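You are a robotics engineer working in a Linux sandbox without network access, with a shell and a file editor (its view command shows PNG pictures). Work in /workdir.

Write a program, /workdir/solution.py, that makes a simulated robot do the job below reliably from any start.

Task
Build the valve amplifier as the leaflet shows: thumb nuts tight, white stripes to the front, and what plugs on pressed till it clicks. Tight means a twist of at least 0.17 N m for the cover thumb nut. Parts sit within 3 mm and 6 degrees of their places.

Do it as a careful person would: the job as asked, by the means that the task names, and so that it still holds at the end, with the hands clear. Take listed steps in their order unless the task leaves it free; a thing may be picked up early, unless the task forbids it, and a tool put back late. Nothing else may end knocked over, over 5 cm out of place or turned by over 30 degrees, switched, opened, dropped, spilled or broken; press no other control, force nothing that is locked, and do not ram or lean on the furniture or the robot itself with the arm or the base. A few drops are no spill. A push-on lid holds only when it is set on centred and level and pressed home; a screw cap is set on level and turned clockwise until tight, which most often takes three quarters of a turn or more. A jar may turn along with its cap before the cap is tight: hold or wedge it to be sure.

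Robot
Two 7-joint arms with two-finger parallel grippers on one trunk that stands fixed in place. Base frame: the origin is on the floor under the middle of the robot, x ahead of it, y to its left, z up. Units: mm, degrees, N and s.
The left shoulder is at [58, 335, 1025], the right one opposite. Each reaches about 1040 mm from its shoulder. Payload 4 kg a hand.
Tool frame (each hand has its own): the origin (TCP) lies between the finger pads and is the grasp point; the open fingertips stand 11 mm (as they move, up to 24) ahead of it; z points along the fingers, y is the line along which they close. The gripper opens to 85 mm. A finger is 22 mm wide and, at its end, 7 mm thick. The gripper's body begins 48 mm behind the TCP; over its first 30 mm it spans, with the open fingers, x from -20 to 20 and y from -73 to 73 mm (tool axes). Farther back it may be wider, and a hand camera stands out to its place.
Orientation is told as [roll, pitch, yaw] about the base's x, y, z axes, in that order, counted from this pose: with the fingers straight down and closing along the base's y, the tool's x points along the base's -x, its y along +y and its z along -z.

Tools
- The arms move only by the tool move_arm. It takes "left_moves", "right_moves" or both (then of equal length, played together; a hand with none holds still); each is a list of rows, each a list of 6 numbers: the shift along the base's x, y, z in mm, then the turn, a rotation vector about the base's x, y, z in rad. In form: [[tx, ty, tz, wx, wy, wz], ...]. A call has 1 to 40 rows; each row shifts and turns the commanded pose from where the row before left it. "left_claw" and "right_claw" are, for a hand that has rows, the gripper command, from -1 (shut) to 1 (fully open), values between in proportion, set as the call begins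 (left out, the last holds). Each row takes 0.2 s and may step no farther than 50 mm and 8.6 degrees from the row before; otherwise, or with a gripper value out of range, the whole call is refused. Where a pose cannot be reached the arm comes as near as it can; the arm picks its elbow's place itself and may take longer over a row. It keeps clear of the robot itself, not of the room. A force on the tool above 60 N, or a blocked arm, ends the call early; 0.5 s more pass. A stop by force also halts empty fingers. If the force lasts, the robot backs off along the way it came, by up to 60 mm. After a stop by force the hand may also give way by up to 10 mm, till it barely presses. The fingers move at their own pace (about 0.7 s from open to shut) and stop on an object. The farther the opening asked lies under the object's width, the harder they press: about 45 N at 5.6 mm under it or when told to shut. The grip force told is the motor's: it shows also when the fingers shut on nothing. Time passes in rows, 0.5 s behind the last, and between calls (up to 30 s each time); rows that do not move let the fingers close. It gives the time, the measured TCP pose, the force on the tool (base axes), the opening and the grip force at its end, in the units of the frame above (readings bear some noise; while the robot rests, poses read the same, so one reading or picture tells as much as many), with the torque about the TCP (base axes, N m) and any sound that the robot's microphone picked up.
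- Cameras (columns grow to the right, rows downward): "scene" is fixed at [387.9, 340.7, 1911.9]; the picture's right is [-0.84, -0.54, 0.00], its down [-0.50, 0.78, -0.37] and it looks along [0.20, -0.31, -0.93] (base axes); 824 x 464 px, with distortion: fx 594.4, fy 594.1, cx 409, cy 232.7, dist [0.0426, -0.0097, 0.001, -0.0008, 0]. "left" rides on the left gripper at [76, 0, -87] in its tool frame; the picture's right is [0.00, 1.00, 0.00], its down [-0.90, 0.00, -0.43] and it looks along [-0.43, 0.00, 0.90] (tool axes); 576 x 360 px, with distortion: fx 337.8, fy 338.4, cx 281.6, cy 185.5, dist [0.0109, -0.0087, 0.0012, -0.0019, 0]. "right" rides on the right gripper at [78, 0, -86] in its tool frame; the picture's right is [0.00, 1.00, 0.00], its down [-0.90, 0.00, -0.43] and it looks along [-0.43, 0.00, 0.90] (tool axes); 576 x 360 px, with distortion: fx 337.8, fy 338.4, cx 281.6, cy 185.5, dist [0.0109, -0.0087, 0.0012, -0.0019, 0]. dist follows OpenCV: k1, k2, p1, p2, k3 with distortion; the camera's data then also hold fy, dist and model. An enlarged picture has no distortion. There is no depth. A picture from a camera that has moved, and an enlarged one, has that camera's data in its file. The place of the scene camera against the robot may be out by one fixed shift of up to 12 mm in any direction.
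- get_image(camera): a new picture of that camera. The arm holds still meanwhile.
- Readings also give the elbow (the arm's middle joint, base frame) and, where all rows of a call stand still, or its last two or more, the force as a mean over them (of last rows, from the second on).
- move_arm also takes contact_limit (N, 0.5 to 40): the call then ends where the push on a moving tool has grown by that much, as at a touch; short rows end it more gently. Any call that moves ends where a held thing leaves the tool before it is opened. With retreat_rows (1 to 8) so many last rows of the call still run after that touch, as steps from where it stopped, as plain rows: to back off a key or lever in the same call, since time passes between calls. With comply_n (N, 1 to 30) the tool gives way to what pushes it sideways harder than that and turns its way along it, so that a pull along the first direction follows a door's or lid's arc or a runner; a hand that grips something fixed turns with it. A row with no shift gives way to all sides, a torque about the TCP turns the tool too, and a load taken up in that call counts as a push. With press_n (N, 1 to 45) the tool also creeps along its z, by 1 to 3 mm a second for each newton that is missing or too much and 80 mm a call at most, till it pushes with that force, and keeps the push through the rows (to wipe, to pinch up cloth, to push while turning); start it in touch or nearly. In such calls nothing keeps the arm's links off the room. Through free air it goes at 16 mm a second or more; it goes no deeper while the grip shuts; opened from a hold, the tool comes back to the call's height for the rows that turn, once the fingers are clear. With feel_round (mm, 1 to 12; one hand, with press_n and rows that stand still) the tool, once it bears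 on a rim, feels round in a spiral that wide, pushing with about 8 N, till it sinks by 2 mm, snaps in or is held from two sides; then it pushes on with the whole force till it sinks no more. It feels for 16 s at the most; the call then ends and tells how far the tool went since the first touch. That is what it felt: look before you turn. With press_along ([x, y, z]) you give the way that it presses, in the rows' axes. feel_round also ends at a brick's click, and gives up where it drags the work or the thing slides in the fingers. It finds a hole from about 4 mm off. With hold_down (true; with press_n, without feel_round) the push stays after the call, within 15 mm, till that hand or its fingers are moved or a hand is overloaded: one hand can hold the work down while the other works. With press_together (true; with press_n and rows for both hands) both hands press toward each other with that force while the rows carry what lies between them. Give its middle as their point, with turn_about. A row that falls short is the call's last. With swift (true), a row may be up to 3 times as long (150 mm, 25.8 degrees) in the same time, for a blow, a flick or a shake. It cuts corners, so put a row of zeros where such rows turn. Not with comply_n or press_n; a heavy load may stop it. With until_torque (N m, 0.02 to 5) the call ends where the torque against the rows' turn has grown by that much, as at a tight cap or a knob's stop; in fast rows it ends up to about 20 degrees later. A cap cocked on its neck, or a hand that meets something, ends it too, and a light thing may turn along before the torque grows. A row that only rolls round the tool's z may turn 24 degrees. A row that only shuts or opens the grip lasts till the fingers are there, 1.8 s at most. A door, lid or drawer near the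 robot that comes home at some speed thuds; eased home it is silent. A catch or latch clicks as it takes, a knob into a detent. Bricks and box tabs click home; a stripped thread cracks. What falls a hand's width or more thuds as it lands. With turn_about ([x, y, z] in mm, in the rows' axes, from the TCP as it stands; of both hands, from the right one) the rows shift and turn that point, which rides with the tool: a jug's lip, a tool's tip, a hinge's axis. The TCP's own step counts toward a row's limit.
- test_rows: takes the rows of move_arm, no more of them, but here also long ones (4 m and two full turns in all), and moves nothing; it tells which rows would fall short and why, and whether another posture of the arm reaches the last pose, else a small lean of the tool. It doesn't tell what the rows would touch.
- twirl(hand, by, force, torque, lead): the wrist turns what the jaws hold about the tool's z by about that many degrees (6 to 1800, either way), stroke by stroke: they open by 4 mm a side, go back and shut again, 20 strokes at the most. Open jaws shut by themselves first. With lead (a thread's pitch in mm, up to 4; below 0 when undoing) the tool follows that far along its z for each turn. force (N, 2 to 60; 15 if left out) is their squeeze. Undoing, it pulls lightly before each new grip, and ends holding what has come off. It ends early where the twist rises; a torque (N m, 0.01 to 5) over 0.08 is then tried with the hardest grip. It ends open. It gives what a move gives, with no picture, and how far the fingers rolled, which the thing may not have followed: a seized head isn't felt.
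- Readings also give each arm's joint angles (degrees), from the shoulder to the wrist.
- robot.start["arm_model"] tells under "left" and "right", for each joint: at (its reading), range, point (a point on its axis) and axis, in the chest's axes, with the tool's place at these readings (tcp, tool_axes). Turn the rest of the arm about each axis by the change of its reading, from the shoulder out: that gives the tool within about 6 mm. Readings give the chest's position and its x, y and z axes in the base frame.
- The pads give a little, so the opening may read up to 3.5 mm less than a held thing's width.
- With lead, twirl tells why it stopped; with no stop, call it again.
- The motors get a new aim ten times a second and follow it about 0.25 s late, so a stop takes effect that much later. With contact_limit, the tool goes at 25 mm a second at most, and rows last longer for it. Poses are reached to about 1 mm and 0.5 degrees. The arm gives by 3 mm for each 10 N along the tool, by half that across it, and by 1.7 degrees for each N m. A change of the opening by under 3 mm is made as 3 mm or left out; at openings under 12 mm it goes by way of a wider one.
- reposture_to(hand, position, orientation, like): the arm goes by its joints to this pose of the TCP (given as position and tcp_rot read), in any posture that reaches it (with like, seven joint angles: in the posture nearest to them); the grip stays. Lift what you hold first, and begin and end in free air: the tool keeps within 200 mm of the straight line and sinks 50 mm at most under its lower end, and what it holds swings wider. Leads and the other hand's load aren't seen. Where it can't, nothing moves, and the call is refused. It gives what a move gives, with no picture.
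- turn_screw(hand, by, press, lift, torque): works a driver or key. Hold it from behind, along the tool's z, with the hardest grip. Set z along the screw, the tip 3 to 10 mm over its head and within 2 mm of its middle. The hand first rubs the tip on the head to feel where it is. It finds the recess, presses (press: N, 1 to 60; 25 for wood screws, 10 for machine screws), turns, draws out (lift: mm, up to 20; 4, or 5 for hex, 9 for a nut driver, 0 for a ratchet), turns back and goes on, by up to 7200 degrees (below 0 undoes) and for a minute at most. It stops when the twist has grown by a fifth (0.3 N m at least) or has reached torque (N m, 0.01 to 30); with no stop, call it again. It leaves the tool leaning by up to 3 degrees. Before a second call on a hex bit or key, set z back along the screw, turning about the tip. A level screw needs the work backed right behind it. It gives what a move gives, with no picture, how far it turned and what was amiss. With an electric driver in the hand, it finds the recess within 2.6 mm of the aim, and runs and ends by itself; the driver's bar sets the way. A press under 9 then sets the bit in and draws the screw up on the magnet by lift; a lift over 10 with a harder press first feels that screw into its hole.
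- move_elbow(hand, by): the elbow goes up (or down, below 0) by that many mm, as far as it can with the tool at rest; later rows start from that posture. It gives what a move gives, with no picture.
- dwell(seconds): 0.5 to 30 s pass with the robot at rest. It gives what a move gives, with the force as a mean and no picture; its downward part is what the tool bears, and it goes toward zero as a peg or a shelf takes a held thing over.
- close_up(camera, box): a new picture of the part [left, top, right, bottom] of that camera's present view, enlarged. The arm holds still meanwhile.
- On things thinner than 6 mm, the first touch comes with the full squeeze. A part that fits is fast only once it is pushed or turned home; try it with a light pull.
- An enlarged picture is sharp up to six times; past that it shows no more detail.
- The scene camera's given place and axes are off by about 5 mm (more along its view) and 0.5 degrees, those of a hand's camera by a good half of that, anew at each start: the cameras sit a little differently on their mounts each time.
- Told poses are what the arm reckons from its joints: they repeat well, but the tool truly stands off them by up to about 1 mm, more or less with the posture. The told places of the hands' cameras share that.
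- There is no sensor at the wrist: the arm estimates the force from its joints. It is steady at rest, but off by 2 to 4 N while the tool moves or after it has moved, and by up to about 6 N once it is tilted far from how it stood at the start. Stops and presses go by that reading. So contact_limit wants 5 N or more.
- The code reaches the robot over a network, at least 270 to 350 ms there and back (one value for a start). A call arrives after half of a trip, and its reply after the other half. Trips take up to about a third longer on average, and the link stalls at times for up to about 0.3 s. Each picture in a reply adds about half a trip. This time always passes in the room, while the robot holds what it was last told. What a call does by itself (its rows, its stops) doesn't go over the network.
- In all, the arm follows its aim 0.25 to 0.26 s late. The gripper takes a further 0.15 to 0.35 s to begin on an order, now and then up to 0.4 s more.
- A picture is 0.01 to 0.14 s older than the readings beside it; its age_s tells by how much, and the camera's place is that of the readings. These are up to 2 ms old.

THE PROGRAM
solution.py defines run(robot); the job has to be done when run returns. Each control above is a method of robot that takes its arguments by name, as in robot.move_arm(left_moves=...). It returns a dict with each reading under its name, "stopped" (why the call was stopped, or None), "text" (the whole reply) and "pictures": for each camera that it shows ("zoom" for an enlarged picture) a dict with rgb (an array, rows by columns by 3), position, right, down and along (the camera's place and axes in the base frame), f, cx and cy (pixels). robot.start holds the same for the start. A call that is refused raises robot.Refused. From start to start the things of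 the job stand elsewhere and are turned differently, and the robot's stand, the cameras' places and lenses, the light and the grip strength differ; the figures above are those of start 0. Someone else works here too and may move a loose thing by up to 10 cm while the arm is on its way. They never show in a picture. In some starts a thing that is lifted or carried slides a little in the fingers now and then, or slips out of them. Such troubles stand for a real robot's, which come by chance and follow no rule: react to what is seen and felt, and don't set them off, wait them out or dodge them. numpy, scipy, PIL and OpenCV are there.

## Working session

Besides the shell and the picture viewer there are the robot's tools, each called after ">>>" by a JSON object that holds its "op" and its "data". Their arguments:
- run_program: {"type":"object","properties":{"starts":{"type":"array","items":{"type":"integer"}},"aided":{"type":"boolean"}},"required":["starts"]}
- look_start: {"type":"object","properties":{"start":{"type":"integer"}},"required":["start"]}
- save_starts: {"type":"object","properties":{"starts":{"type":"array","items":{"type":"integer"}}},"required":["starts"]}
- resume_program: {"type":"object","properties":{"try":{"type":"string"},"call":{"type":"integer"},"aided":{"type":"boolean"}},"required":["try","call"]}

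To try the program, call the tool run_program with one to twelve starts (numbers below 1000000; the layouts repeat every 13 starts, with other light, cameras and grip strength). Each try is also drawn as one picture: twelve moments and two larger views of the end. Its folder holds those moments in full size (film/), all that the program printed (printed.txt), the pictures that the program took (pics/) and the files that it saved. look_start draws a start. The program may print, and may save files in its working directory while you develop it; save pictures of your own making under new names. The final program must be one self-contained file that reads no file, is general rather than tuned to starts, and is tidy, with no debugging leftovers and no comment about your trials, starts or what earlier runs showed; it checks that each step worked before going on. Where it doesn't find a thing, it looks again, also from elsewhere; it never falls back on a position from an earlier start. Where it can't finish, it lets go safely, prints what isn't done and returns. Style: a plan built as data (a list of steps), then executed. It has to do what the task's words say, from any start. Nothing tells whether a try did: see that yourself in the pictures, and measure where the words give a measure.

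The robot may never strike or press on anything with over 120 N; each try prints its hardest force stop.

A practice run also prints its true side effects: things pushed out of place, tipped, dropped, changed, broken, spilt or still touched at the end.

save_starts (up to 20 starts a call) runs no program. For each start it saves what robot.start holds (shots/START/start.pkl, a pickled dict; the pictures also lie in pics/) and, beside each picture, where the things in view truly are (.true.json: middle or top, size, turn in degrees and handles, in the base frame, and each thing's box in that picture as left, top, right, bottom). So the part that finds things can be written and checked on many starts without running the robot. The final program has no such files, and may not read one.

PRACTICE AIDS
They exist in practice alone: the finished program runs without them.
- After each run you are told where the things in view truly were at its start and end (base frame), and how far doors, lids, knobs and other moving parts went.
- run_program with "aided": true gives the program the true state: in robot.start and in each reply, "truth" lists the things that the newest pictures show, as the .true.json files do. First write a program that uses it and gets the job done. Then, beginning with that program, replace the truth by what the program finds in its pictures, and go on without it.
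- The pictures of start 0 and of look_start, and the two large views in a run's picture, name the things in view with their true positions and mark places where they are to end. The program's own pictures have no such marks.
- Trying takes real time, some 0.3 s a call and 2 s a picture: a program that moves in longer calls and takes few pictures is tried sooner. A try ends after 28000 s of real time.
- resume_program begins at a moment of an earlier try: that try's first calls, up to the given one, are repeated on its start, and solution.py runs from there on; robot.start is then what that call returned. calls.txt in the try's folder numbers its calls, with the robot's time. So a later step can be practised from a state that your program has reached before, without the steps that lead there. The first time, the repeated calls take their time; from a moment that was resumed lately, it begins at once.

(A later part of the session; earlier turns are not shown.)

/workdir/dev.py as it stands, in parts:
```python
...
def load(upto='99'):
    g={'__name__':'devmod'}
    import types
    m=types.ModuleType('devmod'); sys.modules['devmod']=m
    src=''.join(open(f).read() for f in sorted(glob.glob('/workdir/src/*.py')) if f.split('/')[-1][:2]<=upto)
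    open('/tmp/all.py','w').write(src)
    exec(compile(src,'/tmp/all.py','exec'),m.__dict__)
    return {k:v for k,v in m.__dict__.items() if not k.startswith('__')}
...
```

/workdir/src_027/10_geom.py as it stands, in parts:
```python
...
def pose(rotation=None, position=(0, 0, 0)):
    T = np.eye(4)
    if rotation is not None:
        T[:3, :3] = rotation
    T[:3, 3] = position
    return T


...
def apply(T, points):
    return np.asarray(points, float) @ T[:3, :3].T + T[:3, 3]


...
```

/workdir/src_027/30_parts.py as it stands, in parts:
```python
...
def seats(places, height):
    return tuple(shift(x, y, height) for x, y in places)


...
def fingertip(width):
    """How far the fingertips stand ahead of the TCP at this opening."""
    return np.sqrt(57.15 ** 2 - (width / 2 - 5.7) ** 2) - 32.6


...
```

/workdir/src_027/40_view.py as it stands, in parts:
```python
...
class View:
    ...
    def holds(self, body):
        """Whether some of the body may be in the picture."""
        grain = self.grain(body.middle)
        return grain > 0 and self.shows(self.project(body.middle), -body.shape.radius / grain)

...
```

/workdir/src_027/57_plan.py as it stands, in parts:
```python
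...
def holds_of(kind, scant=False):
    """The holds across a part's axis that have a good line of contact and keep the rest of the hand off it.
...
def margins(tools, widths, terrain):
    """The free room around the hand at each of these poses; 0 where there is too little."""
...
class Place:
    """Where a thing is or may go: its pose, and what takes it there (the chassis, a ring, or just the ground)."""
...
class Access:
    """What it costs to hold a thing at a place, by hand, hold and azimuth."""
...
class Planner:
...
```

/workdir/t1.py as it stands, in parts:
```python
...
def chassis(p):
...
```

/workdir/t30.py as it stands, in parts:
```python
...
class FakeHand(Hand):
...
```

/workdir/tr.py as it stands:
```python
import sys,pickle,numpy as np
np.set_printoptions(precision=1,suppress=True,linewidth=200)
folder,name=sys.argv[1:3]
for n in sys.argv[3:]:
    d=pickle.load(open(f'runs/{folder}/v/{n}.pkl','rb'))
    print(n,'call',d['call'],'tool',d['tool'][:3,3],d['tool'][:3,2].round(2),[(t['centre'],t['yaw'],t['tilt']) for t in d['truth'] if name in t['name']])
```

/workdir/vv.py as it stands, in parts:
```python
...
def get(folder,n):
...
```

```bash
cd /workdir; n=$(grep -n "fuse carrier has slipped" runs/027_start164/log.txt | head -1 | cut -d: -f1); sed -n "$((n-32)),$((n+22))p" runs/027_start164/log.txt | grep -vE "review False" | cut -c1-200
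```

```text
[200 v44 538s] review True fuse carrier 90 [ 594.  -300.   770.5] [-2.3 -0.3 -0.1] 0.8 56 3.6 2.8
[201 v44 540s]     mv l 1 {} at [ 561.4 -302.5  815.8] err [ 0.4 -0.8 -0.3] 0.4 F [1.5 0.5 4.2] Mz -0.2 w 33.9 q [  67   78   -9   41   78   66 -110] 
[202 v44 543s]     mv l 4 {'limit': 9} at [ 560.6 -301.6  783.6] err [-0.4  0.1 -1.1] 0.4 F [3.  1.3 4.7] Mz -0.11 w 33.9 q [  68   81   -8   40   79   65 -112] 
[203 v45 543s] at grasp 0.8 76 3.9 [-0.  -0.5 -0.1  0.  -0.1 -2.2] hand off [-0.8  0.1 -0.3]
[204 v45 545s]     mv l 1 {'_claw': -1.0} at [ 560.6 -301.6  784. ] err [ 0.4 -0.6 -0. ] 0.1 F [3.1 1.3 4.6] Mz -0.11 w 17.1 q [  68   81   -8   40   79   65 -112] 
[205 v45 546s]     mv l 2 {} at [ 560.9 -302.   805.7] err [ 0.7 -1.  -0.3] 0.1 F [0.8 1.2 3.5] Mz -0.3 w 17.1 q [  68   78   -8   41   78   66 -111] 
[206 v45 550s]     mv l 13 {} at [576.4  43.9 904.8] err [ 1.3 -0.6  0.5] 0.5 F [ 0.5 -0.4 -0.6] Mz -0.06 w 17.1 q [ -4  62 -53  57  15  79 -87] 
[207 v46 550s] chassis 0.81 285 [-0.5  0.2 -0.2 -0.  -0.   0. ]
[208 v47 550s] witness 0.72 605 [-1.6  0.5 -1.9]
[208 v47 550s] held 2 0.58 98 5.24 [[-0.   0.6 -0.1] [-0.2 -0.1  0. ]] 0.58 98 5.25 [[ 0.   0.6 -0.1] [-0.2 -0.3 -0. ]]
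[208 v47 550s] line up [ 1.1 -0.9 41.4] 0.4 1.43
[209 v47 554s]     mv l 3 {'limit': 9} at [575.1  44.4 886.2] err [ 0.9 -0.7 -0.5] 0.1 F [ 0.  -0.2  1.1] Mz 0.02 w 17.1 q [ -4  63 -52  58  15  77 -86] 
[210 v48 554s] chassis 0.83 281 [ 0.1 -0.2  0.  -0.  -0.   0. ]
[211 v49 554s] witness 0.75 539 [-1.8  0.7 -1.7]
[211 v49 554s] held 2 0.6 101 5.95 [[-0.2  0.2  0.1] [ 0.2 -0.2  0. ]] 0.59 99 5.96 [[-0.2  0.2  0.1] [ 0.2 -0.4  0. ]]
[211 v49 554s] line up [-0.1 -0.5 23.7] 0.3 0.56
[212 v49 557s]     mv l 2 {'limit': 9} at [575.   44.4 886.6] err [ 0.8 -0.4 -0.2] 0.3 F [0.1 0.  1.2] Mz 0.01 w 17.1 q [ -4  63 -52  58  15  77 -86] 
[213 v49 559s]   call move_arm {'contact_limit': 7} stopped in row 7 (left hand): the held thing left the tool; the commanded pose is now the measured one [] [-0.9, -1.5, 2.3] 0.0 []
[213 v49 559s]     mv l 9 {'limit': 7} at [575.2  44.9 869.5] err [1.  0.1 8.2] 0.3 F [-0.9 -1.5  2.3] Mz -0.08 w 0.0 q [ -5  64 -53  59  17  76 -86] 
[213 v49 559s] lowered 6.7
[214 v49 560s]   call move_arm {'press_n': 28, 'press_along': [0, 0, -1]} None ['heard: thud'] [-2.1, 1.4, 11.8] 0.0 []
[214 v49 560s]     mv l 3 {'ess_n': 28, 'along': [0, 0, -1]} at [576.1  45.6 857.5] err [  0.9   0.7 -12. ] 0.2 F [-2.1  1.4 11.8] Mz 0.05 w 0.0 q [ -5  65 -52  60  17  74 -85] 
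[215 v49 562s]   call move_arm {'press_n': 37, 'press_along': [0, 0, -1]} None [] [-3.2, 5.1, 31.5] 0.0 []
[215 v49 562s]     mv l 3 {'ess_n': 37, 'along': [0, 0, -1]} at [578.7  46.5 856.6] err [ 2.6  0.9 -0.9] 0.6 F [-3.2  5.1 31.5] Mz -0.02 w 0.0 q [ -5  65 -52  60  16  74 -84] 
[216 v49 564s]   call move_arm {'press_n': 45, 'press_along': [0, 0, -1]} None [] [-5.7, 9.0, 44.2] 0.0 []
[216 v49 564s]     mv l 3 {'ess_n': 45, 'along': [0, 0, -1]} at [579.   46.7 856.5] err [ 0.3  0.2 -0.1] 0.2 F [-5.7  9.  44.2] Mz 0.0 w 0.0 q [ -5  66 -52  60  16  74 -84] 
[217 v49 565s]     mv l 3 {} at [579.   46.8 856.4] err [0.  0.1 5.9] 0.2 F [-8.  10.8 53.4] Mz 0.0 w 0.0 q [ -5  66 -52  59  16  74 -84] 
[218 v49 566s]   call move_arm {'press_n': 6, 'press_along': [0, 0, -1]} None [] [1.5, 1.8, 12.3] 0.0 []
[218 v49 566s]     mv l 3 {'ess_n': 6, 'along': [0, 0, -1]} at [578.9  46.5 856.6] err [-0.1 -0.2  6.1] 0.6 F [ 1.5  1.8 12.3] Mz 0.07 w 0.0 q [ -5  65 -51  60  16  74 -84] 
[219 v49 568s]     mv l 2 {} at [575.5  44.6 884. ] err [-3.4 -1.9 -6.8] 0.6 F [ 0.  -1.1  0.3] Mz -0.2 w 0.0 q [ -4  63 -51  58  15  77 -85] 
[220 v49 569s]     mv l 1 {} at [578.8  47.1 890.2] err [-0.1  0.6 -0.6] 0.7 F [ 0.8 -1.   0.7] Mz -0.09 w 0.0 q [ -4  63 -51  57  14  78 -84] 
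[221 v50 569s] 
[221 v50 569s] PRINT   the fuse carrier has slipped
[223 v50 574s]     mv l 1 {'_claw': -0.29} at [578.9  47.1 890.3] err [0. 0. 0.] 0.5 F [ 0.9 -0.5  0.7] Mz 0.05 w 29.9 q [ -5  63 -51  58  14  78 -85] 
[224 v50 576s]     mv l 3 {} at [579.   46.7 950.1] err [ 0.1 -0.4 -0.2] 0.2 F [ 0.4 -2.6 -0.5] Mz -0.15 w 29.9 q [ -4  59 -53  52  13  85 -86] 
[225 v50 579s]     mv l 8 {'_claw': 0.41} at [ 495.5   14.8 1038.5] err [-0.3 -0.2  0.1] 0.5 F [ 0.2 -1.8  3. ] Mz 0.1 w 60.0 q [  22   31  -43   79   44   77 -100] 
[226 v51 579s] searched []
[227 v51 581s]     mv l 4 {'_claw': 0.41} at [ 525.9  123.9 1028.3] err [ 0.4 -1.6 -0.3] 0.4 F [ 1.2 -0.5  2.8] Mz -0.03 w 60.0 q [-28  29 -64  95  18  50 -66] 
[228 v52 581s] searched [('fuse carrier', array([ 527., -270.,  770.]), 90)]
[228 v52 581s] plan fuse carrier [ 527.3 -270.1  770.5] 90 right 24.8 margin 9.0 w 18 tilts 0 0 to [ 594.  -303.   770.5] 90 False
[229 v52 592s]     mv l 13 {} at [ 390.6  420.3 1170.8] err [0.6 0.3 0.8] 0.2 F [ 1.4 -0.3  2.9] Mz -0.02 w 60.0 q [-123   19  -90   97  -26   79  -92] 
[230 v52 595s]     mv r 11 {'_claw': -0.2} at [ 525.9 -261.8  819.2] err [-1.   0.8 -0.2] 0.3 F [-0.6  2.4  0.4] Mz 0.03 w 33.9 q [ 15  38  11 100  -9  43 -86] 
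[231 v53 595s] review True fuse carrier 90 [ 527.3 -270.1  770.5] [1.  4.5 0. ] 0.39 32 -1.5 -0.9
[231 v53 595s] searched []
[232 v53 597s]     mv r 4 {'_claw': 0.41} at [ 494.7 -219.   989.6] err [-0.4 -0.4 -0.7] 0.5 F [-1.8  1.2  0.1] Mz 0.06 w 60.0 q [  42   22   23   94    9   64 -115] 
[233 v54 597s] searched [('fuse carrier', array([ 525., -197.,  771.]), 90)]
[233 v54 597s] plan fuse carrier [ 524.7 -196.7  770.5] 90 right 25.7 margin 9.0 w 6 tilts 0 0 to [ 594.  -303.   770.5] 90 False
[234 v54 606s]     mv r 4 {'_claw': -0.48} at [ 524.5 -184.   818.8] err [-0.5  0.1 -0. ] 0.6 F [0.7 0.  0.6] Mz -0.02 w 22.0 q [  26   40   13   96  -11   46 -100] 
[235 v55 606s] review True fuse carrier 90 [ 524.7 -196.7  770.5] [ 1.6  3.2 -0. ] 0.36 25 0.3 0.5
[235 v55 606s] searched []
[236 v55 609s]     mv r 4 {'_claw': 0.41} at [ 491.9 -145.6  990.5] err [-0.6 -0.4  0.2] 0.4 F [-0.5  1.1 -1.2] Mz -0.19 w 60.0 q [  50   26   24   88    6   68 -121] 
```

```bash
cd /workdir && grep -E "plan fuse" runs/027_start164/log.txt | head -4 | cut -c1-170; python3 tr.py 027_start164 fuse 45 46 47 48 49 50 51 2>&1 | cut -c1-200; OMP_NUM_THREADS=1 python3 vv.py runs/027_start164 45 48 49 50
```

```text
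[181 v40 484s] plan fuse carrier [ 626.2 -257.7  770.4] 89 right 25.2 margin 9.0 w 18 tilts 1 0 to [ 591.  -300.   770.5] 90 False
[196 v43 519s] plan fuse carrier [ 594.  -300.   770.5] 90 left 20.6 margin 9.0 w 18 tilts 60 30 to [566.8  33.2 834.5] 0 True
[228 v52 581s] plan fuse carrier [ 527.3 -270.1  770.5] 90 right 24.8 margin 9.0 w 18 tilts 0 0 to [ 594.  -303.   770.5] 90 False
[233 v54 597s] plan fuse carrier [ 524.7 -196.7  770.5] 90 right 25.7 margin 9.0 w 6 tilts 0 0 to [ 594.  -303.   770.5] 90 False
45 call 203 tool [ 560.2 -301.   784. ] [ 0.9  0.  -0.5] [([594.0, -301.0, 770.0], -90.0, 90)]
46 call 207 tool [575.2  44.2 904.2] [-0.3 -0.4 -0.9] [([569.0, 32.0, 871.0], 40.0, 4)]
47 call 208 tool [ 389.6 -420.9 1169. ] [ 0.5  0.6 -0.7] [([568.0, 32.0, 871.0], 40.0, 4)]
48 call 210 tool [574.2  44.5 886.4] [-0.3 -0.4 -0.9] [([567.0, 32.0, 854.0], 40.0, 4)]
49 call 211 tool [ 389.5 -420.9 1169.1] [ 0.5  0.6 -0.7] [([567.0, 32.0, 854.0], 40.0, 4)]
50 call 221 tool [577.7  47.4 890.1] [-0.3 -0.4 -0.9] [([264.0, -25.0, 9.0], -86.0, 90)]
51 call 226 tool [ 495.    15.5 1038.8] [ 0.3  0.1 -0.9] [([264.0, -25.0, 9.0], -86.0, 90)]
```

View /workdir/view/vv.png

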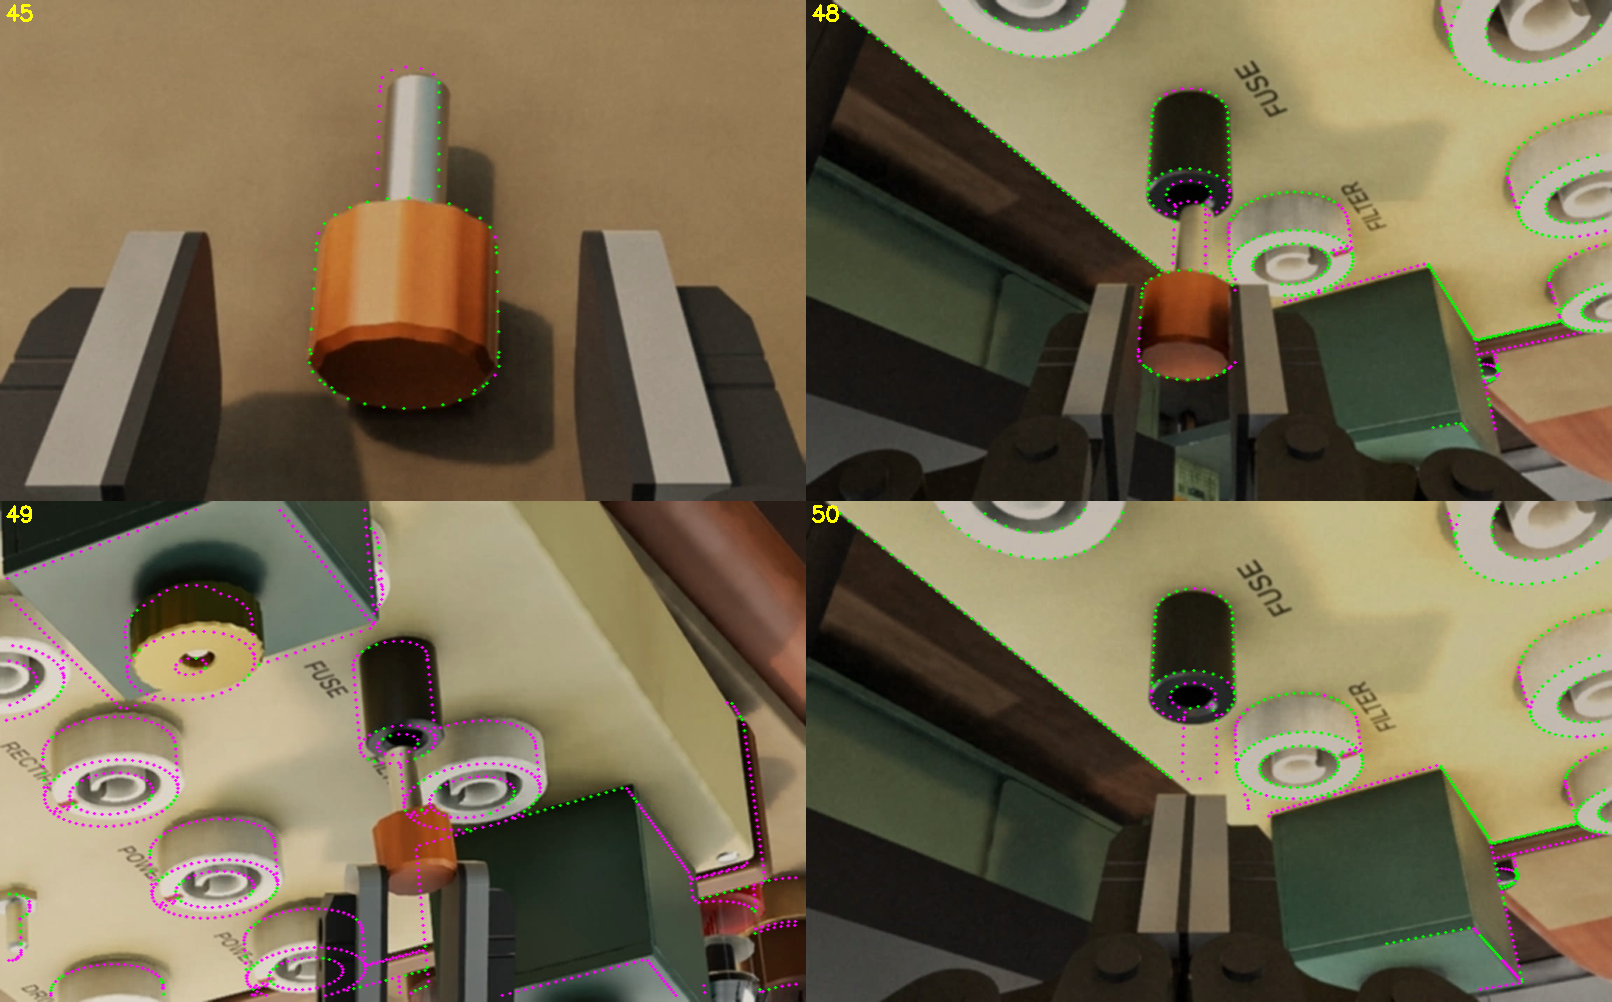

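```bash
cd /workdir && cat > t74.py <<'EOF'
from vv import *
import t30,time,re
st=pickle.load(open('shots/1/start.pkl','rb')); H=[t30.FakeHand(n,st) for n in ('left','right')]
v,S,held,d=get('runs/027_start164',44)
P=Planner(S,H); thing=[t for t in S.things if t.kind.name=='fuse carrier'][0]; kind=thing.kind
terrain=S.terrain(thing); holds=holds_of(kind); acc=lambda p,s=61:Access(H,kind,holds,p,terrain,s)
seat=Place(S.chassis.pose@kind.seats[0],S.chassis,kind.entry,kind.gate,kind.home); end=acc(seat); src=acc(Place(thing.pose))
tot=(src.least+end.least).min(0)
for i in tot.argsort()[:14]:
    T=holds.poses[i]; tip=apply(T,fingertip(holds.widths[i])*Z)
    print(round(np.degrees(np.arctan2(-T[0,2],-T[2,2]))),tip.round(1),holds.widths[i],round(holds.costs[i],1),round(tot[i],1),src.least[:,i].round(1),end.least[:,i].round(1),src.margins[i].max(),end.margins[i].max())
EOF
OMP_NUM_THREADS=1 python3 t74.py; for s in 150 165 166 167 168 149; do grep -hE "plan fuse|nudge|can be gripped" runs/027_start$s/log.txt | cut -c1-150; echo; done
```

```text
-30 [-2.2  0.   4.5] 18 2.5 12.7 [7.9 inf] [4.8 4.8] 9.0 5.0
-30 [-2.2  0.   6.5] 18 3.5 13.6 [8.3 inf] [5.3 5.3] 9.0 5.0
-30 [-4.4  0.   2.5] 18 3.5 13.7 [8.3 inf] [5.3 5.3] 9.0 5.0
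-38 [-1.4  0.   6.5] 18 3.6 14.0 [6.3 inf] [7.7 7.7] 9.0 5.0
-30 [-4.4  0.   4.5] 18 4.2 14.3 [8.7 inf] [5.7 5.7] 9.0 5.0
-30 [-4.4  0.   6.5] 18 4.9 15.0 [ 9. inf] [6. 6.] 9.0 5.0
-30 [-2.2  0.   2.5] 18 1.8 15.5 [7.5 inf] [8. 8.] 9.0 3.0
-38 [-1.4  0.   2.5] 18 1.6 15.7 [5.5 inf] [10.2 10.2] 9.0 3.0
60 [-1.8  0.  10.5] 18 5.3 16.0 [inf 6.1] [9.9 9.9] 9.0 5.0
-38 [-1.4  0.   4.5] 18 2.3 16.4 [5.8 inf] [10.6 10.6] 9.0 3.0
-45 [-0.5  0.   6.5] 18 3.4 16.4 [5.8 9.7] [10.6 10.6] 9.0 5.0
45 [0.5 0.  6.5] 18 3.4 16.4 [ 9.9 13.9] [6.4 6.4] 9.0 5.0
-30 [-4.4  0.   0.5] 18 2.8 16.5 [ 8. inf] [8.5 8.5] 9.0 3.0
-38 [-3.6  0.   0.5] 18 3.3 17.4 [6.3 inf] [11.1 18.1] 9.0 3.0
[259 v40 582s] plan fuse carrier [ 754.2 -338.5  770. ] 90 right 17.3 margin 9.0 w 18 tilts 30 60 to [762.5 -19.6 833.7] 0 True

[262 v41 616s] nudge right [ 615.4 -428.6  756.8] 88 0 [  4.2 -21.6   0. ]
[271 v42 634s] PRINT   no fuse carrier can be gripped
[272 v42 638s] plan fuse carrier [ 624.  -456.3  759.7] 90 right 22.7 margin 9.0 w 18 tilts 0 0 to [ 612.  -497.   759.7] 90 False
[285 v45 661s] plan fuse carrier [ 612.  -500.   759.7] 90 right 15.1 margin 9.0 w 18 tilts 60 30 to [761.6 -19.2 833.9] 0 True

[224 v40 502s] plan fuse carrier [ 654.4 -379.7  770.6] 90 right 29.6 margin 5.0 w 6 tilts 0 0 to [ 582.  -383.   770.6] 90 False
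[238 v43 533s] plan fuse carrier [ 582.  -380.   770.6] 90 right 15.6 margin 9.0 w 18 tilts 30 60 to [ 677.3 -111.1  833.8] 0 True

[247 v42 555s] plan fuse carrier [ 605.5 -417.5  765.2] 110 right 24.2 margin 9.0 w 18 tilts 20 0 to [ 684.  -287.   770.1] 90 False
[249 v43 565s] plan fuse carrier [ 606.2 -418.3  763.7] 111 right 23.4 margin 9.0 w 18 tilts 6 15 to [ 684.  -287.   770.1] 90 False
[251 v44 572s] plan fuse carrier [ 605.4 -418.3  759.1] 90 right 18.4 margin 9.0 w 18 tilts 60 30 to [761.4 -20.2 833.6] 0 True
[255 v46 582s] nudge right [ 608.  -411.7  755.4] 108 0 [ -9.4 -40.5   0. ]
[264 v47 602s] PRINT   no fuse carrier can be gripped
[265 v47 605s] plan fuse carrier [ 595.1 -460.6  759.1] 90 right 21.7 margin 9.0 w 18 tilts 30 60 to [761.4 -20.2 833.6] 0 True

[257 v42 603s] plan fuse carrier [ 699.3 -365.3  770.3] 90 right 22.8 margin 9.0 w 18 tilts 0 0 to [ 565.  -186.   770.2] 90 False
[270 v45 631s] plan fuse carrier [ 568.  -186.   770.2] 90 left 18.8 margin 9.0 w 18 tilts 60 30 to [761.9  30.  833.8] 0 True

[267 v45 615s] plan fuse carrier [ 575.1 -301.7  769.3] 89 right 17.3 margin 9.0 w 18 tilts 59 30 to [761.4 -20.2 833.7] 0 True
```

```bash
cd /workdir && n=$(grep -n "done: put on driver valve 2" runs/027_start164/log.txt | head -1 | cut -d: -f1); sed -n "$n,\$p" runs/027_start164/log.txt | grep -vE "review False|  mv |chassis 0|top stripe|witness" | sed 's/stopped in row//; s/the force on the tool changed by as much as was asked; the commanded pose now l[a-z]*//' | cut -c1-175 | head -90
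```

```text
[842 v304 2496s] PRINT done: put on driver valve 2
[842 v304 2496s] == done; next: put on knob 1 cpu 855 real 4190
[842 v304 2496s] plan knob [ 587.6 -268.1  770.9] 0 right 5.8 margin 9.0 w 26 tilts 10 10 to [694.2 -39.1 814.8] 0 True
[845 v305 2506s] review True knob 0 [ 587.6 -268.1  770.9] [-0.   0.  -0.2] 0.86 52 3.9 3.9
[848 v306 2510s] at grasp 0.71 58 3.7 [-0.1 -0.2 -0.2  0.1  0.1 -0. ] hand off [-0.8 -0.3  1. ]
[854 v308 2518s] held 2 0.62 78 5.7 [[ 0.2 -0.  -1.4] [-0.1 -0.1  0. ]] 0.63 78 6.08 [[-0.5 -0.1 -1.2] [ 0.1 -4.8  0. ]]
[854 v308 2518s] line up [-0.1 -0.8 58.4] 0.3 0.81
[857 v310 2523s] held 2 0.84 68 3.9 [[ 0.2  0.  -0.7] [-0.1  0.2 -0. ]] 0.56 53 3.53 [[-3.  -0.1  4.3] [ 0.   7.3 -0. ]]
[857 v310 2523s] line up [-0.4 -0.7 15.6] 0.1 0.82
[859 v310 2528s]   call move_arm {'contact_limit': 7}  8 (right hand):  [] [-0.3, -0.5, 2.0] 25.5 []
[859 v310 2528s] lowered 10.1
[860 v310 2530s]   call move_arm {'contact_limit': 7}  5 (right hand):  [] [-0.2, -0.3, 1.9] 25.5 []
[860 v310 2530s] lowered 10.2
[861 v310 2535s]   call move_arm {'press_n': 9, 'press_along': [0, 0, -1], 'feel_round': 4}  3 (right hand): it sank and bears again, or is held from two sides; the commanded 
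[861 v310 2535s] felt 0.5 [-0.9 -1. ]
[862 v310 2537s] lowered 0.4
[863 v310 2538s]   call move_arm {'press_n': 28, 'press_along': [0, 0, -1]} None [] [-8.3, -1.6, 24.7] 25.5 []
[864 v310 2540s]   call move_arm {'press_n': 37, 'press_along': [0, 0, -1]} None [] [-13.5, -4.4, 34.1] 25.5 []
[865 v310 2541s]   call move_arm {'press_n': 45, 'press_along': [0, 0, -1]} None ['heard: snap'] [-16.0, -5.6, 41.2] 25.2 []
[866 v310 2543s]   call move_arm {'press_n': 6, 'press_along': [0, 0, -1]} None [] [-3.8, 0.3, 10.7] 25.2 []
[870 v311 2547s] check knob True 0.84 68 [-0.1  0.1 -0.3] 0.2 3.2
[870 v311 2547s] PRINT done: put on knob 1
[870 v311 2547s] == done; next: put on knob 2 cpu 858 real 4290
[870 v311 2547s] plan knob [ 659.1 -362.8  771.1] 1 right 5.0 margin 9.0 w 26 tilts 10 10 to [700.3  19.7 813.7] 0 True
[872 v312 2552s] review True knob 0 [ 659.1 -362.8  771.1] [-2.   1.4 -0.5] 0.79 48 3.9 3.4
[872 v312 2552s] plan knob [ 657.2 -361.4  770.6] 0 right 5.9 margin 9.0 w 26 tilts 10 10 to [700.3  19.7 813.7] 0 True
[874 v313 2556s] review True knob 0 [ 657.2 -361.4  770.6] [-0.3 -1.  -1. ] 0.92 63 3.6 3.6
[877 v314 2560s] at grasp 0.88 88 3.3 [ 0.1 -0.3  0.1 -0.2  0.2 -0. ] hand off [ 0.3 -0.4  0.2]
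[882 v316 2568s] held 2 0.41 36 2.34 [[-0.3 -0.7  1.1] [ 0.  -0.1 -0. ]] 0.55 42 0.57 [[-3.4 -0.1 -7.3] [-0.   6.3  0. ]]
[882 v316 2568s] line up [-0.4  0.6 37.1] 0.3 0.69
[885 v318 2572s] held 2 0.0 0 0.0 [[-0.  0. -0.] [ 0.  0.  0.]] 0.0 0 0.0 [[-0.  0. -0.] [ 0.  0.  0.]]
[885 v318 2572s] 
[885 v318 2572s] PRINT   the knob is not between the fingers as it was
[889 v319 2581s] held 1 0.74 89 3.72 [[-0.1  0.   0.1] [-0.   0.2  0. ]] 0.73 88 3.72 [[-0.2  0.   0.2] [-0.   0.2  0. ]]
[889 v319 2581s] line up [ 1.   0.5 18.1] 0.4 1.14
[891 v319 2586s]   call move_arm {'contact_limit': 7}  4 (right hand):  [] [-0.6, 2.0, 1.5] 25.5 []
[891 v319 2586s] lowered -0.4
[893 v319 2590s] plan knob [ 598.  -210.   770.9] 0 right 5.9 margin 9.0 w 26 tilts 10 10 to [700.9  18.9 813.3] 0 True
[895 v320 2596s] review True knob 0 [ 598.  -210.   770.9] [-1.3  0.6 -0. ] 0.9 56 3.8 3.6
[898 v321 2601s] at grasp 0.9 73 3.8 [-0.2 -0.  -0.1  0.   0.1 -0. ] hand off [-0.3  0.8 -0.3]
[903 v323 2608s] held 2 0.81 106 3.87 [[-0.1 -0.  -0.2] [-0.  -0.1  0. ]] 0.81 105 3.87 [[-0.1 -0.  -0.3] [-0.  -0.1  0. ]]
[903 v323 2608s] line up [ 1.2 -0.6 65. ] 0.7 1.28
[906 v325 2613s] held 2 0.8 65 3.55 [[ 0.2 -0.  -0.6] [ 0.1  0.1  0. ]] 0.6 69 3.0 [[-2.6 -0.3  4.1] [ 0.   9.8 -0. ]]
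[906 v325 2613s] line up [-0.1  0.3 17.3] 0.1 0.39
[908 v325 2619s] lowered 0.6
[909 v325 2620s]   call move_arm {'press_n': 28, 'press_along': [0, 0, -1]} None [] [-9.2, -3.3, 23.6] 25.5 []
[910 v325 2622s]   call move_arm {'press_n': 37, 'press_along': [0, 0, -1]} None [] [-12.1, -4.4, 33.1] 25.5 []
[911 v325 2623s]   call move_arm {'press_n': 45, 'press_along': [0, 0, -1]} None [] [-16.1, -7.2, 44.3] 25.2 []
[913 v325 2626s]   call move_arm {'press_n': 6, 'press_along': [0, 0, -1]} None [] [-5.6, -0.6, 16.9] 25.2 []
[917 v327 2629s] held 2 0.74 69 3.83 [[ 1.  -0.   2.1] [ 0.  -0.6 -0. ]] 0.8 78 3.86 [[ 1.8 -0.   0.2] [-0.1 -0.5  0. ]]
[917 v327 2629s] line up [-0.4  0.3 23.1] 5.2 0.51
[920 v329 2632s] held 2 0.81 66 3.67 [[-0.1 -0.   0.2] [ 0.  -0.2 -0. ]] 0.75 61 3.64 [[-0.7  0.   1.9] [ 0.1 -0.4  0. ]]
[920 v329 2632s] line up [ 0.5  0.2 18.1] 0.3 0.53
[922 v329 2639s] lowered -0.5
[923 v329 2640s]   call move_arm {'press_n': 28, 'press_along': [0, 0, -1]} None [] [-8.6, -2.8, 24.1] 25.2 []
[924 v329 2642s]   call move_arm {'press_n': 37, 'press_along': [0, 0, -1]} None [] [-12.5, -5.2, 35.9] 25.2 []
[925 v329 2643s]   call move_arm {'press_n': 45, 'press_along': [0, 0, -1]} None [] [-15.6, -7.1, 44.3] 25.2 []
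[927 v329 2646s]   call move_arm {'press_n': 6, 'press_along': [0, 0, -1]} None [] [-7.3, -2.3, 17.3] 25.2 []
[931 v331 2649s] held 2 0.81 77 3.79 [[-0.   0.   0.3] [-0.  -0.4 -0. ]] 0.81 78 3.81 [[ 0.1  0.   0.2] [-0.  -1.   0. ]]
[931 v331 2649s] line up [-1.4  0.1 20.8] 0.6 1.39
[934 v333 2653s] held 2 0.82 67 3.64 [[-0.2 -0.   0.5] [ 0.  -0.2 -0. ]] 0.77 67 3.63 [[-0.8  0.   2.1] [ 0.1 -0.3  0. ]]
[934 v333 2653s] line up [ 0.2 -0.2 18. ] 0.2 0.34
[936 v333 2658s]   call move_arm {'contact_limit': 7}  8 (right hand):  [] [-1.1, 0.8, 0.9] 25.2 []
[936 v333 2658s] lowered 9.5
[937 v333 2660s]   call move_arm {'contact_limit': 7}  4 (right hand):  [] [-1.3, 0.9, 1.8] 25.2 []
[937 v333 2660s] lowered 9.5
[938 v333 2664s]   call move_arm {'press_n': 9, 'press_along': [0, 0, -1], 'feel_round': 4}  3 (right hand): it sank and bears again, or is held from two sides; the commanded 
[938 v333 2664s] felt -0.4 [-1.5  0.6]
[939 v333 2665s] lowered -0.3
[940 v333 2667s]   call move_arm {'press_n': 28, 'press_along': [0, 0, -1]} None [] [-5.7, -3.9, 22.6] 25.2 []
[941 v333 2668s]   call move_arm {'press_n': 37, 'press_along': [0, 0, -1]} None [] [-10.0, -6.6, 35.6] 25.2 []
[942 v333 2670s]   call move_arm {'press_n': 45, 'press_along': [0, 0, -1]} None [] [-12.8, -8.3, 43.5] 25.2 []
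[943 v333 2672s]   call move_arm {}  3 (right hand): the arm was blocked (hand on something outside); the commanded pose is now the  [] [-3.1, -0.3, 3.3] 25.2 []
[944 v333 2673s] 
[944 v333 2673s] PRINT   the knob did not go into its place
[948 v334 2680s] held 1 0.82 67 3.48 [[-0.1 -0.   0.5] [-0.   0.1  0. ]] 0.82 66 3.46 [[-0.3  0.   1.1] [-0.  -0.  -0. ]]
[948 v334 2680s] line up [ 1.3 -0.2 18.3] 0.0 1.35
[950 v334 2684s] lowered -1.7
[952 v334 2687s] plan knob [ 598.  -210.   770.9] 0 right 10.6 margin 9.0 w 26 tilts 10 10 to [701.1  19.1 813.4] 0 True
[954 v335 2690s] review True knob 0 [ 598.  -210.   770.9] [ 0.7  0.9 -0.1] 0.91 56 3.8 3.8
[957 v336 2694s] at grasp 0.9 73 3.7 [-0.2  0.2 -0.1 -0.   0.1 -0. ] hand off [-0.3 -0.5  0.1]
[962 v338 2701s] held 2 0.75 100 3.95 [[ 0.3 -0.  -0.9] [-0.  -0.1 -0. ]] 0.75 100 3.95 [[ 0.3 -0.  -0.9] [-0.  -0.1 -0. ]]
[962 v338 2701s] line up [ 0.4 -2.4 57.7] 0.5 2.47
[965 v340 2706s] held 2 0.84 68 3.61 [[ 0.3 -0.  -0.8] [ 0.1  0.2 -0. ]] 0.74 58 3.74 [[-1.1 -0.4  1.6] [ 0.  -7.8  0. ]]
[965 v340 2706s] line up [-0.4  2.  17.1] 0.3 2.0
[968 v342 2710s] held 2 0.84 69 3.65 [[ 0.2 -0.  -0.4] [ 0.   0.   0. ]] 0.61 70 3.09 [[-2.6 -0.4  4.2] [-0.   9.7  0. ]]
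[968 v342 2710s] line up [ 0.2 -0.4 17.9] 0.2 0.56
[970 v342 2716s] lowered 0.6
[971 v342 2717s]   call move_arm {'press_n': 28, 'press_along': [0, 0, -1]} None [] [-10.0, -1.8, 23.7] 25.5 []
[972 v342 2719s]   call move_arm {'press_n': 37, 'press_along': [0, 0, -1]} None [] [-12.2, -2.2, 32.9] 25.5 []
```

```bash
cd /workdir && grep -E "^\[(86[1-7]|90[7-9]|91[0-5]) " runs/027_start164/log.txt | grep "  mv" | cut -c1-190;  n=$(grep -n "^\[972 " runs/027_start164/log.txt | head -1 | cut -d: -f1); sed -n "$n,\$p" runs/027_start164/log.txt | grep -vE "review False|  mv |chassis 0|top stripe|witness|held 2" | sed 's/stopped in row//; s/the force on the tool changed by as much as was asked; the commanded pose now l[a-z]*//' | cut -c1-175 | head -60
```

```text
[861 v310 2535s]     mv r 3 {'ess_n': 9, 'along': [0, 0, -1], 'round': 4} at [691.2 -36.7 843.5] err [-0.4 -1.  -9.7] 0.7 F [-0.8  2.7  2.1] Mz 0.01 w 25.5 q [ 16  67 -45  44  52  79 -84] ['
[862 v310 2537s]     mv r 2 {'limit': 7} at [691.5 -36.6 843.4] err [0.3 0.1 2.7] 0.2 F [-1.1  2.   5.7] Mz -0.04 w 25.5 q [ 16  67 -45  42  52  80 -84] 
[863 v310 2538s]     mv r 3 {'ess_n': 28, 'along': [0, 0, -1]} at [691.4 -36.2 843.2] err [0.2 0.5 2.5] 0.4 F [-8.3 -1.6 24.7] Mz -0.06 w 25.5 q [ 16  67 -45  43  52  80 -84] 
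[864 v310 2540s]     mv r 3 {'ess_n': 37, 'along': [0, 0, -1]} at [691.7 -35.9 842.1] err [ 0.3  0.3 -1.1] 0.4 F [-13.5  -4.4  34.1] Mz -0.07 w 25.5 q [ 16  67 -44  43  52  79 -84] 
[865 v310 2541s]     mv r 3 {'ess_n': 45, 'along': [0, 0, -1]} at [692.  -36.8 838.4] err [ 0.3 -0.9 -3.7] 0.4 F [-16.   -5.6  41.2] Mz -0.18 w 25.2 q [ 16  67 -44  44  51  78 -84] 
[866 v310 2543s]     mv r 3 {'ess_n': 6, 'along': [0, 0, -1]} at [692.1 -36.8 838.4] err [0.1 0.  0. ] 0.2 F [-3.8  0.3 10.7] Mz -0.2 w 25.2 q [ 16  67 -44  43  51  78 -84] 
[867 v310 2545s]     mv r 1 {'_claw': -0.25} at [692.  -36.8 838.4] err [-0.1  0.   0. ] 0.2 F [-0.7  2.   2. ] Mz 0.04 w 31.9 q [ 16  67 -44  44  51  78 -84] 
[907 v325 2616s]     mv r 2 {'limit': 9} at [696.6  18.9 859.5] err [-0.5  0.3 -0.3] 0.1 F [0.4 2.1 0.9] Mz 0.05 w 25.5 q [ 17  68 -51  40  52  77 -40] 
[908 v325 2619s]     mv r 10 {'limit': 7} at [696.7  18.9 842.9] err [-0.4  0.3  2.9] 0.2 F [-2.4  0.6  5.7] Mz -0.04 w 25.5 q [ 17  69 -50  41  53  75 -40] 
[909 v325 2620s]     mv r 3 {'ess_n': 28, 'along': [0, 0, -1]} at [696.6  19.  842.7] err [-0.5  0.4  2.7] 0.6 F [-9.2 -3.3 23.6] Mz -0.05 w 25.5 q [ 17  69 -50  42  52  74 -41] 
[910 v325 2622s]     mv r 3 {'ess_n': 37, 'along': [0, 0, -1]} at [697.1  19.2 841.2] err [ 0.5  0.2 -1.5] 0.6 F [-12.1  -4.4  33.1] Mz -0.06 w 25.5 q [ 17  68 -49  43  53  73 -41] 
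[911 v325 2623s]     mv r 3 {'ess_n': 45, 'along': [0, 0, -1]} at [697.3  19.  840.7] err [ 0.2 -0.2 -0.5] 0.2 F [-16.1  -7.2  44.3] Mz -0.1 w 25.2 q [ 17  68 -49  43  52  73 -41] 
[912 v325 2625s]     mv r 3 {} at [697.4  19.  840.6] err [0.1 0.  5.9] 0.1 F [-17.3  -8.4  50.9] Mz -0.15 w 25.2 q [ 17  68 -49  43  52  73 -41] 
[913 v325 2626s]     mv r 3 {'ess_n': 6, 'along': [0, 0, -1]} at [697.6  19.1 840.7] err [0.3 0.1 6. ] 0.5 F [-5.6 -0.6 16.9] Mz -0.09 w 25.2 q [ 17  68 -49  42  52  74 -41] 
[914 v325 2628s]     mv r 2 {} at [696.2  18.3 851.4] err [ -1.4  -0.8 -12.4] 0.7 F [0.3 1.8 1.9] Mz -0.06 w 25.2 q [ 17  68 -49  41  51  76 -40] 
[915 v325 2629s]     mv r 1 {} at [697.3  19.2 864.2] err [-0.3  0.1  0.4] 0.0 F [-0.5  2.2  0.8] Mz -0.14 w 25.2 q [ 18  67 -48  40  50  76 -39] 
[972 v342 2719s]   call move_arm {'press_n': 37, 'press_along': [0, 0, -1]} None [] [-12.2, -2.2, 32.9] 25.5 []
[973 v342 2720s]   call move_arm {'press_n': 45, 'press_along': [0, 0, -1]} None [] [-16.3, -5.0, 43.7] 25.2 []
[975 v342 2723s]   call move_arm {'press_n': 6, 'press_along': [0, 0, -1]} None [] [-6.1, 0.4, 17.6] 25.2 []
[979 v344 2726s] line up [-0.6  0.  22.2] 4.7 0.59
[982 v346 2729s] line up [ 0.3  0.2 18.2] 0.6 0.36
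[984 v346 2735s] lowered -0.4
[985 v346 2737s]   call move_arm {'press_n': 28, 'press_along': [0, 0, -1]} None [] [-7.4, -2.0, 23.5] 25.2 []
[986 v346 2738s]   call move_arm {'press_n': 37, 'press_along': [0, 0, -1]} None [] [-11.5, -4.4, 35.2] 25.2 []
[987 v346 2740s]   call move_arm {'press_n': 45, 'press_along': [0, 0, -1]} None [] [-14.5, -5.5, 42.4] 25.2 []
[989 v346 2743s]   call move_arm {'press_n': 6, 'press_along': [0, 0, -1]} None [] [-6.2, -0.7, 18.1] 25.2 []
[993 v348 2746s] line up [-0.6  1.1 21.6] 0.6 1.31
[996 v350 2749s] line up [-0.4 -0.1 18.4] 0.2 0.4
[998 v350 2755s]   call move_arm {'contact_limit': 7}  8 (right hand):  [] [-1.6, 0.9, 3.1] 25.2 []
[998 v350 2755s] lowered 9.6
[999 v350 2756s]   call move_arm {'contact_limit': 7}  4 (right hand):  [] [-1.3, 1.5, 2.8] 25.2 []
[999 v350 2756s] lowered 9.6
[1000 v350 2764s]   call move_arm {'press_n': 9, 'press_along': [0, 0, -1], 'feel_round': 4}  3 (right hand): it sank and bears again, or is held from two sides; the commanded
[1000 v350 2764s] felt -0.2 [-2.  -0.2]
[1001 v350 2765s] lowered -0.2
[1002 v350 2766s]   call move_arm {'press_n': 28, 'press_along': [0, 0, -1]} None [] [-9.5, -3.5, 25.8] 25.2 []
[1003 v350 2768s]   call move_arm {'press_n': 37, 'press_along': [0, 0, -1]} None [] [-12.7, -7.1, 37.9] 25.2 []
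[1004 v350 2769s]   call move_arm {'press_n': 45, 'press_along': [0, 0, -1]} None [] [-9.3, -6.8, 40.7] 25.2 []
[1005 v350 2771s]   call move_arm {}  3 (right hand): the arm was blocked (hand on something outside); the commanded pose is now the  [] [-3.1, -0.4, 3.6] 25.2 []
[1006 v350 2773s] 
[1006 v350 2773s] PRINT   the knob did not go into its place
[1010 v351 2781s] held 1 0.82 66 3.33 [[-0.1  0.   0.4] [ 0.   0.   0. ]] 0.81 66 3.31 [[-0.3  0.   1. ] [ 0.  -0.1  0. ]]
[1010 v351 2781s] line up [ 1.1  0.5 18.4] 0.3 1.27
[1012 v351 2785s] lowered -1.8
[1014 v351 2789s] plan knob [ 598.  -210.   770.9] 0 right 13.6 margin 9.0 w 26 tilts 10 10 to [701.5  19.7 813.5] 0 True
[1016 v352 2796s] review True knob 0 [ 598.  -210.   770.9] [ 2.2  0.3 -0.1] 0.9 81 2.4 2.2
[1019 v353 2800s] at grasp 0.91 109 3.6 [ 0.3  0.2 -0.   0.2 -0.3  0. ] hand off [-0.3  0.6  0.2]
[1024 v355 2807s] line up [ 0.5 -0.4 56.8] 0.6 0.64
[1027 v357 2811s] line up [-0.3  0.1 17.5] 0.4 0.32
[1029 v357 2817s] lowered 0.7
[1030 v357 2819s]   call move_arm {'press_n': 28, 'press_along': [0, 0, -1]} None [] [-4.1, -1.5, 22.9] 25.5 []
[1031 v357 2820s]   call move_arm {'press_n': 37, 'press_along': [0, 0, -1]} None [] [-8.7, -4.4, 33.2] 25.5 []
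[1032 v357 2822s]   call move_arm {'press_n': 45, 'press_along': [0, 0, -1]} None ['heard: snap'] [-9.5, -3.1, 39.7] 25.2 []
[1033 v357 2824s]   call move_arm {'press_n': 6, 'press_along': [0, 0, -1]} None [] [0.2, 2.8, 10.9] 25.2 []
[1037 v358 2828s] check knob True 0.9 52 [ 0.  -0.3 -0. ] 0.7 5.1
[1041 v359 2844s] check knob True 0.95 77 [0.1 0.1 0.1] 0.2 6.0
[1041 v359 2844s] plan knob [700.4  18.8 824. ] 0 left 3.5 margin 9.0 w 26 tilts 10 10 to [700.4  18.8 814.6] 0 True
[1043 v360 2848s] review True knob 1 [700.4  18.8 824. ] [-0.2  0.2  0.3] 0.9 55 3.5 3.6
[1046 v361 2852s] at grasp 0.87 70 3.6 [-0.1  0.   0.4  0.2  0.1 -0. ] hand off [-0.4  0.   0.5]
[1049 v361 2857s]   call move_arm {}  2 (left hand): the arm was blocked; the commanded pose is now the measured one [] [2.1, -4.1, 1.5] 26.1 []
[1049 v361 2857s] 
[1049 v361 2857s] PRINT   the knob did not come up
[1051 v361 2861s] plan knob [700.2  19.1 824.7] 0 left 6.9 margin 5.0 w 26 tilts 10 10 to [700.4  18.8 814.6] 0 True
[1055 v363 2872s] review True knob 1 [700.2  19.1 824.7] [-1.6  2.8 -0.6] 0.81 49 3.0 2.6
[1055 v363 2872s] plan knob [698.6  21.9 824.1] 1 left 4.3 margin 5.0 w 26 tilts 10 10 to [700.4  18.8 814.6] 0 True
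[1060 v365 2880s] at grasp 0.0 0 0.0 [0. 0. 0. 0. 0. 0.] hand off [-0.3  0.1  0.2]
[1063 v365 2886s]   call move_arm {}  2 (left hand): the arm was blocked; the commanded pose is now the measured one [] [1.1, -2.9, 2.2] 25.5 []
[1063 v365 2886s] 
[1063 v365 2886s] PRINT   the knob did not come up
[1065 v365 2890s] plan knob [698.6  21.9 824.1] 1 left 15.8 margin 5.0 w 26 tilts 10 10 to [700.4  18.8 814.6] 0 True
[1069 v367 2895s] review True knob 7 [698.6  21.9 824.1] [-2.2  2.9 -1.2] 0.86 47 2.9 2.4
[1069 v367 2895s] plan knob [696.4  24.7 822.9] 7 left 17.2 margin 5.0 w 26 tilts 8 10 to [700.4  18.8 814.6] 0 True
[1071 v368 2900s] review True knob 0 [696.4  24.7 822.9] [-0.4  0.7  1.5] 0.87 53 4.0 4.0
[1071 v368 2900s] plan knob [696.   25.4 824.3] 0 left 20.1 margin 3.0 w 26 tilts 10 10 to [700.4  18.8 814.6] 0 True
[1073 v369 2903s] review True knob 0 [696.   25.4 824.3] [-0.1  0.1 -0. ] 0.95 57 3.7 3.7
[1076 v370 2908s] at grasp 0.92 74 3.8 [ 0.  -0.2  0.1  0.   0.1 -0. ] hand off [ 0.1  0.8 -0.2]
```

```bash
cd /workdir && OMP_NUM_THREADS=1 python3 vv.py runs/027_start164 317 318 324 325 326 327
```

```text
(no output)
```

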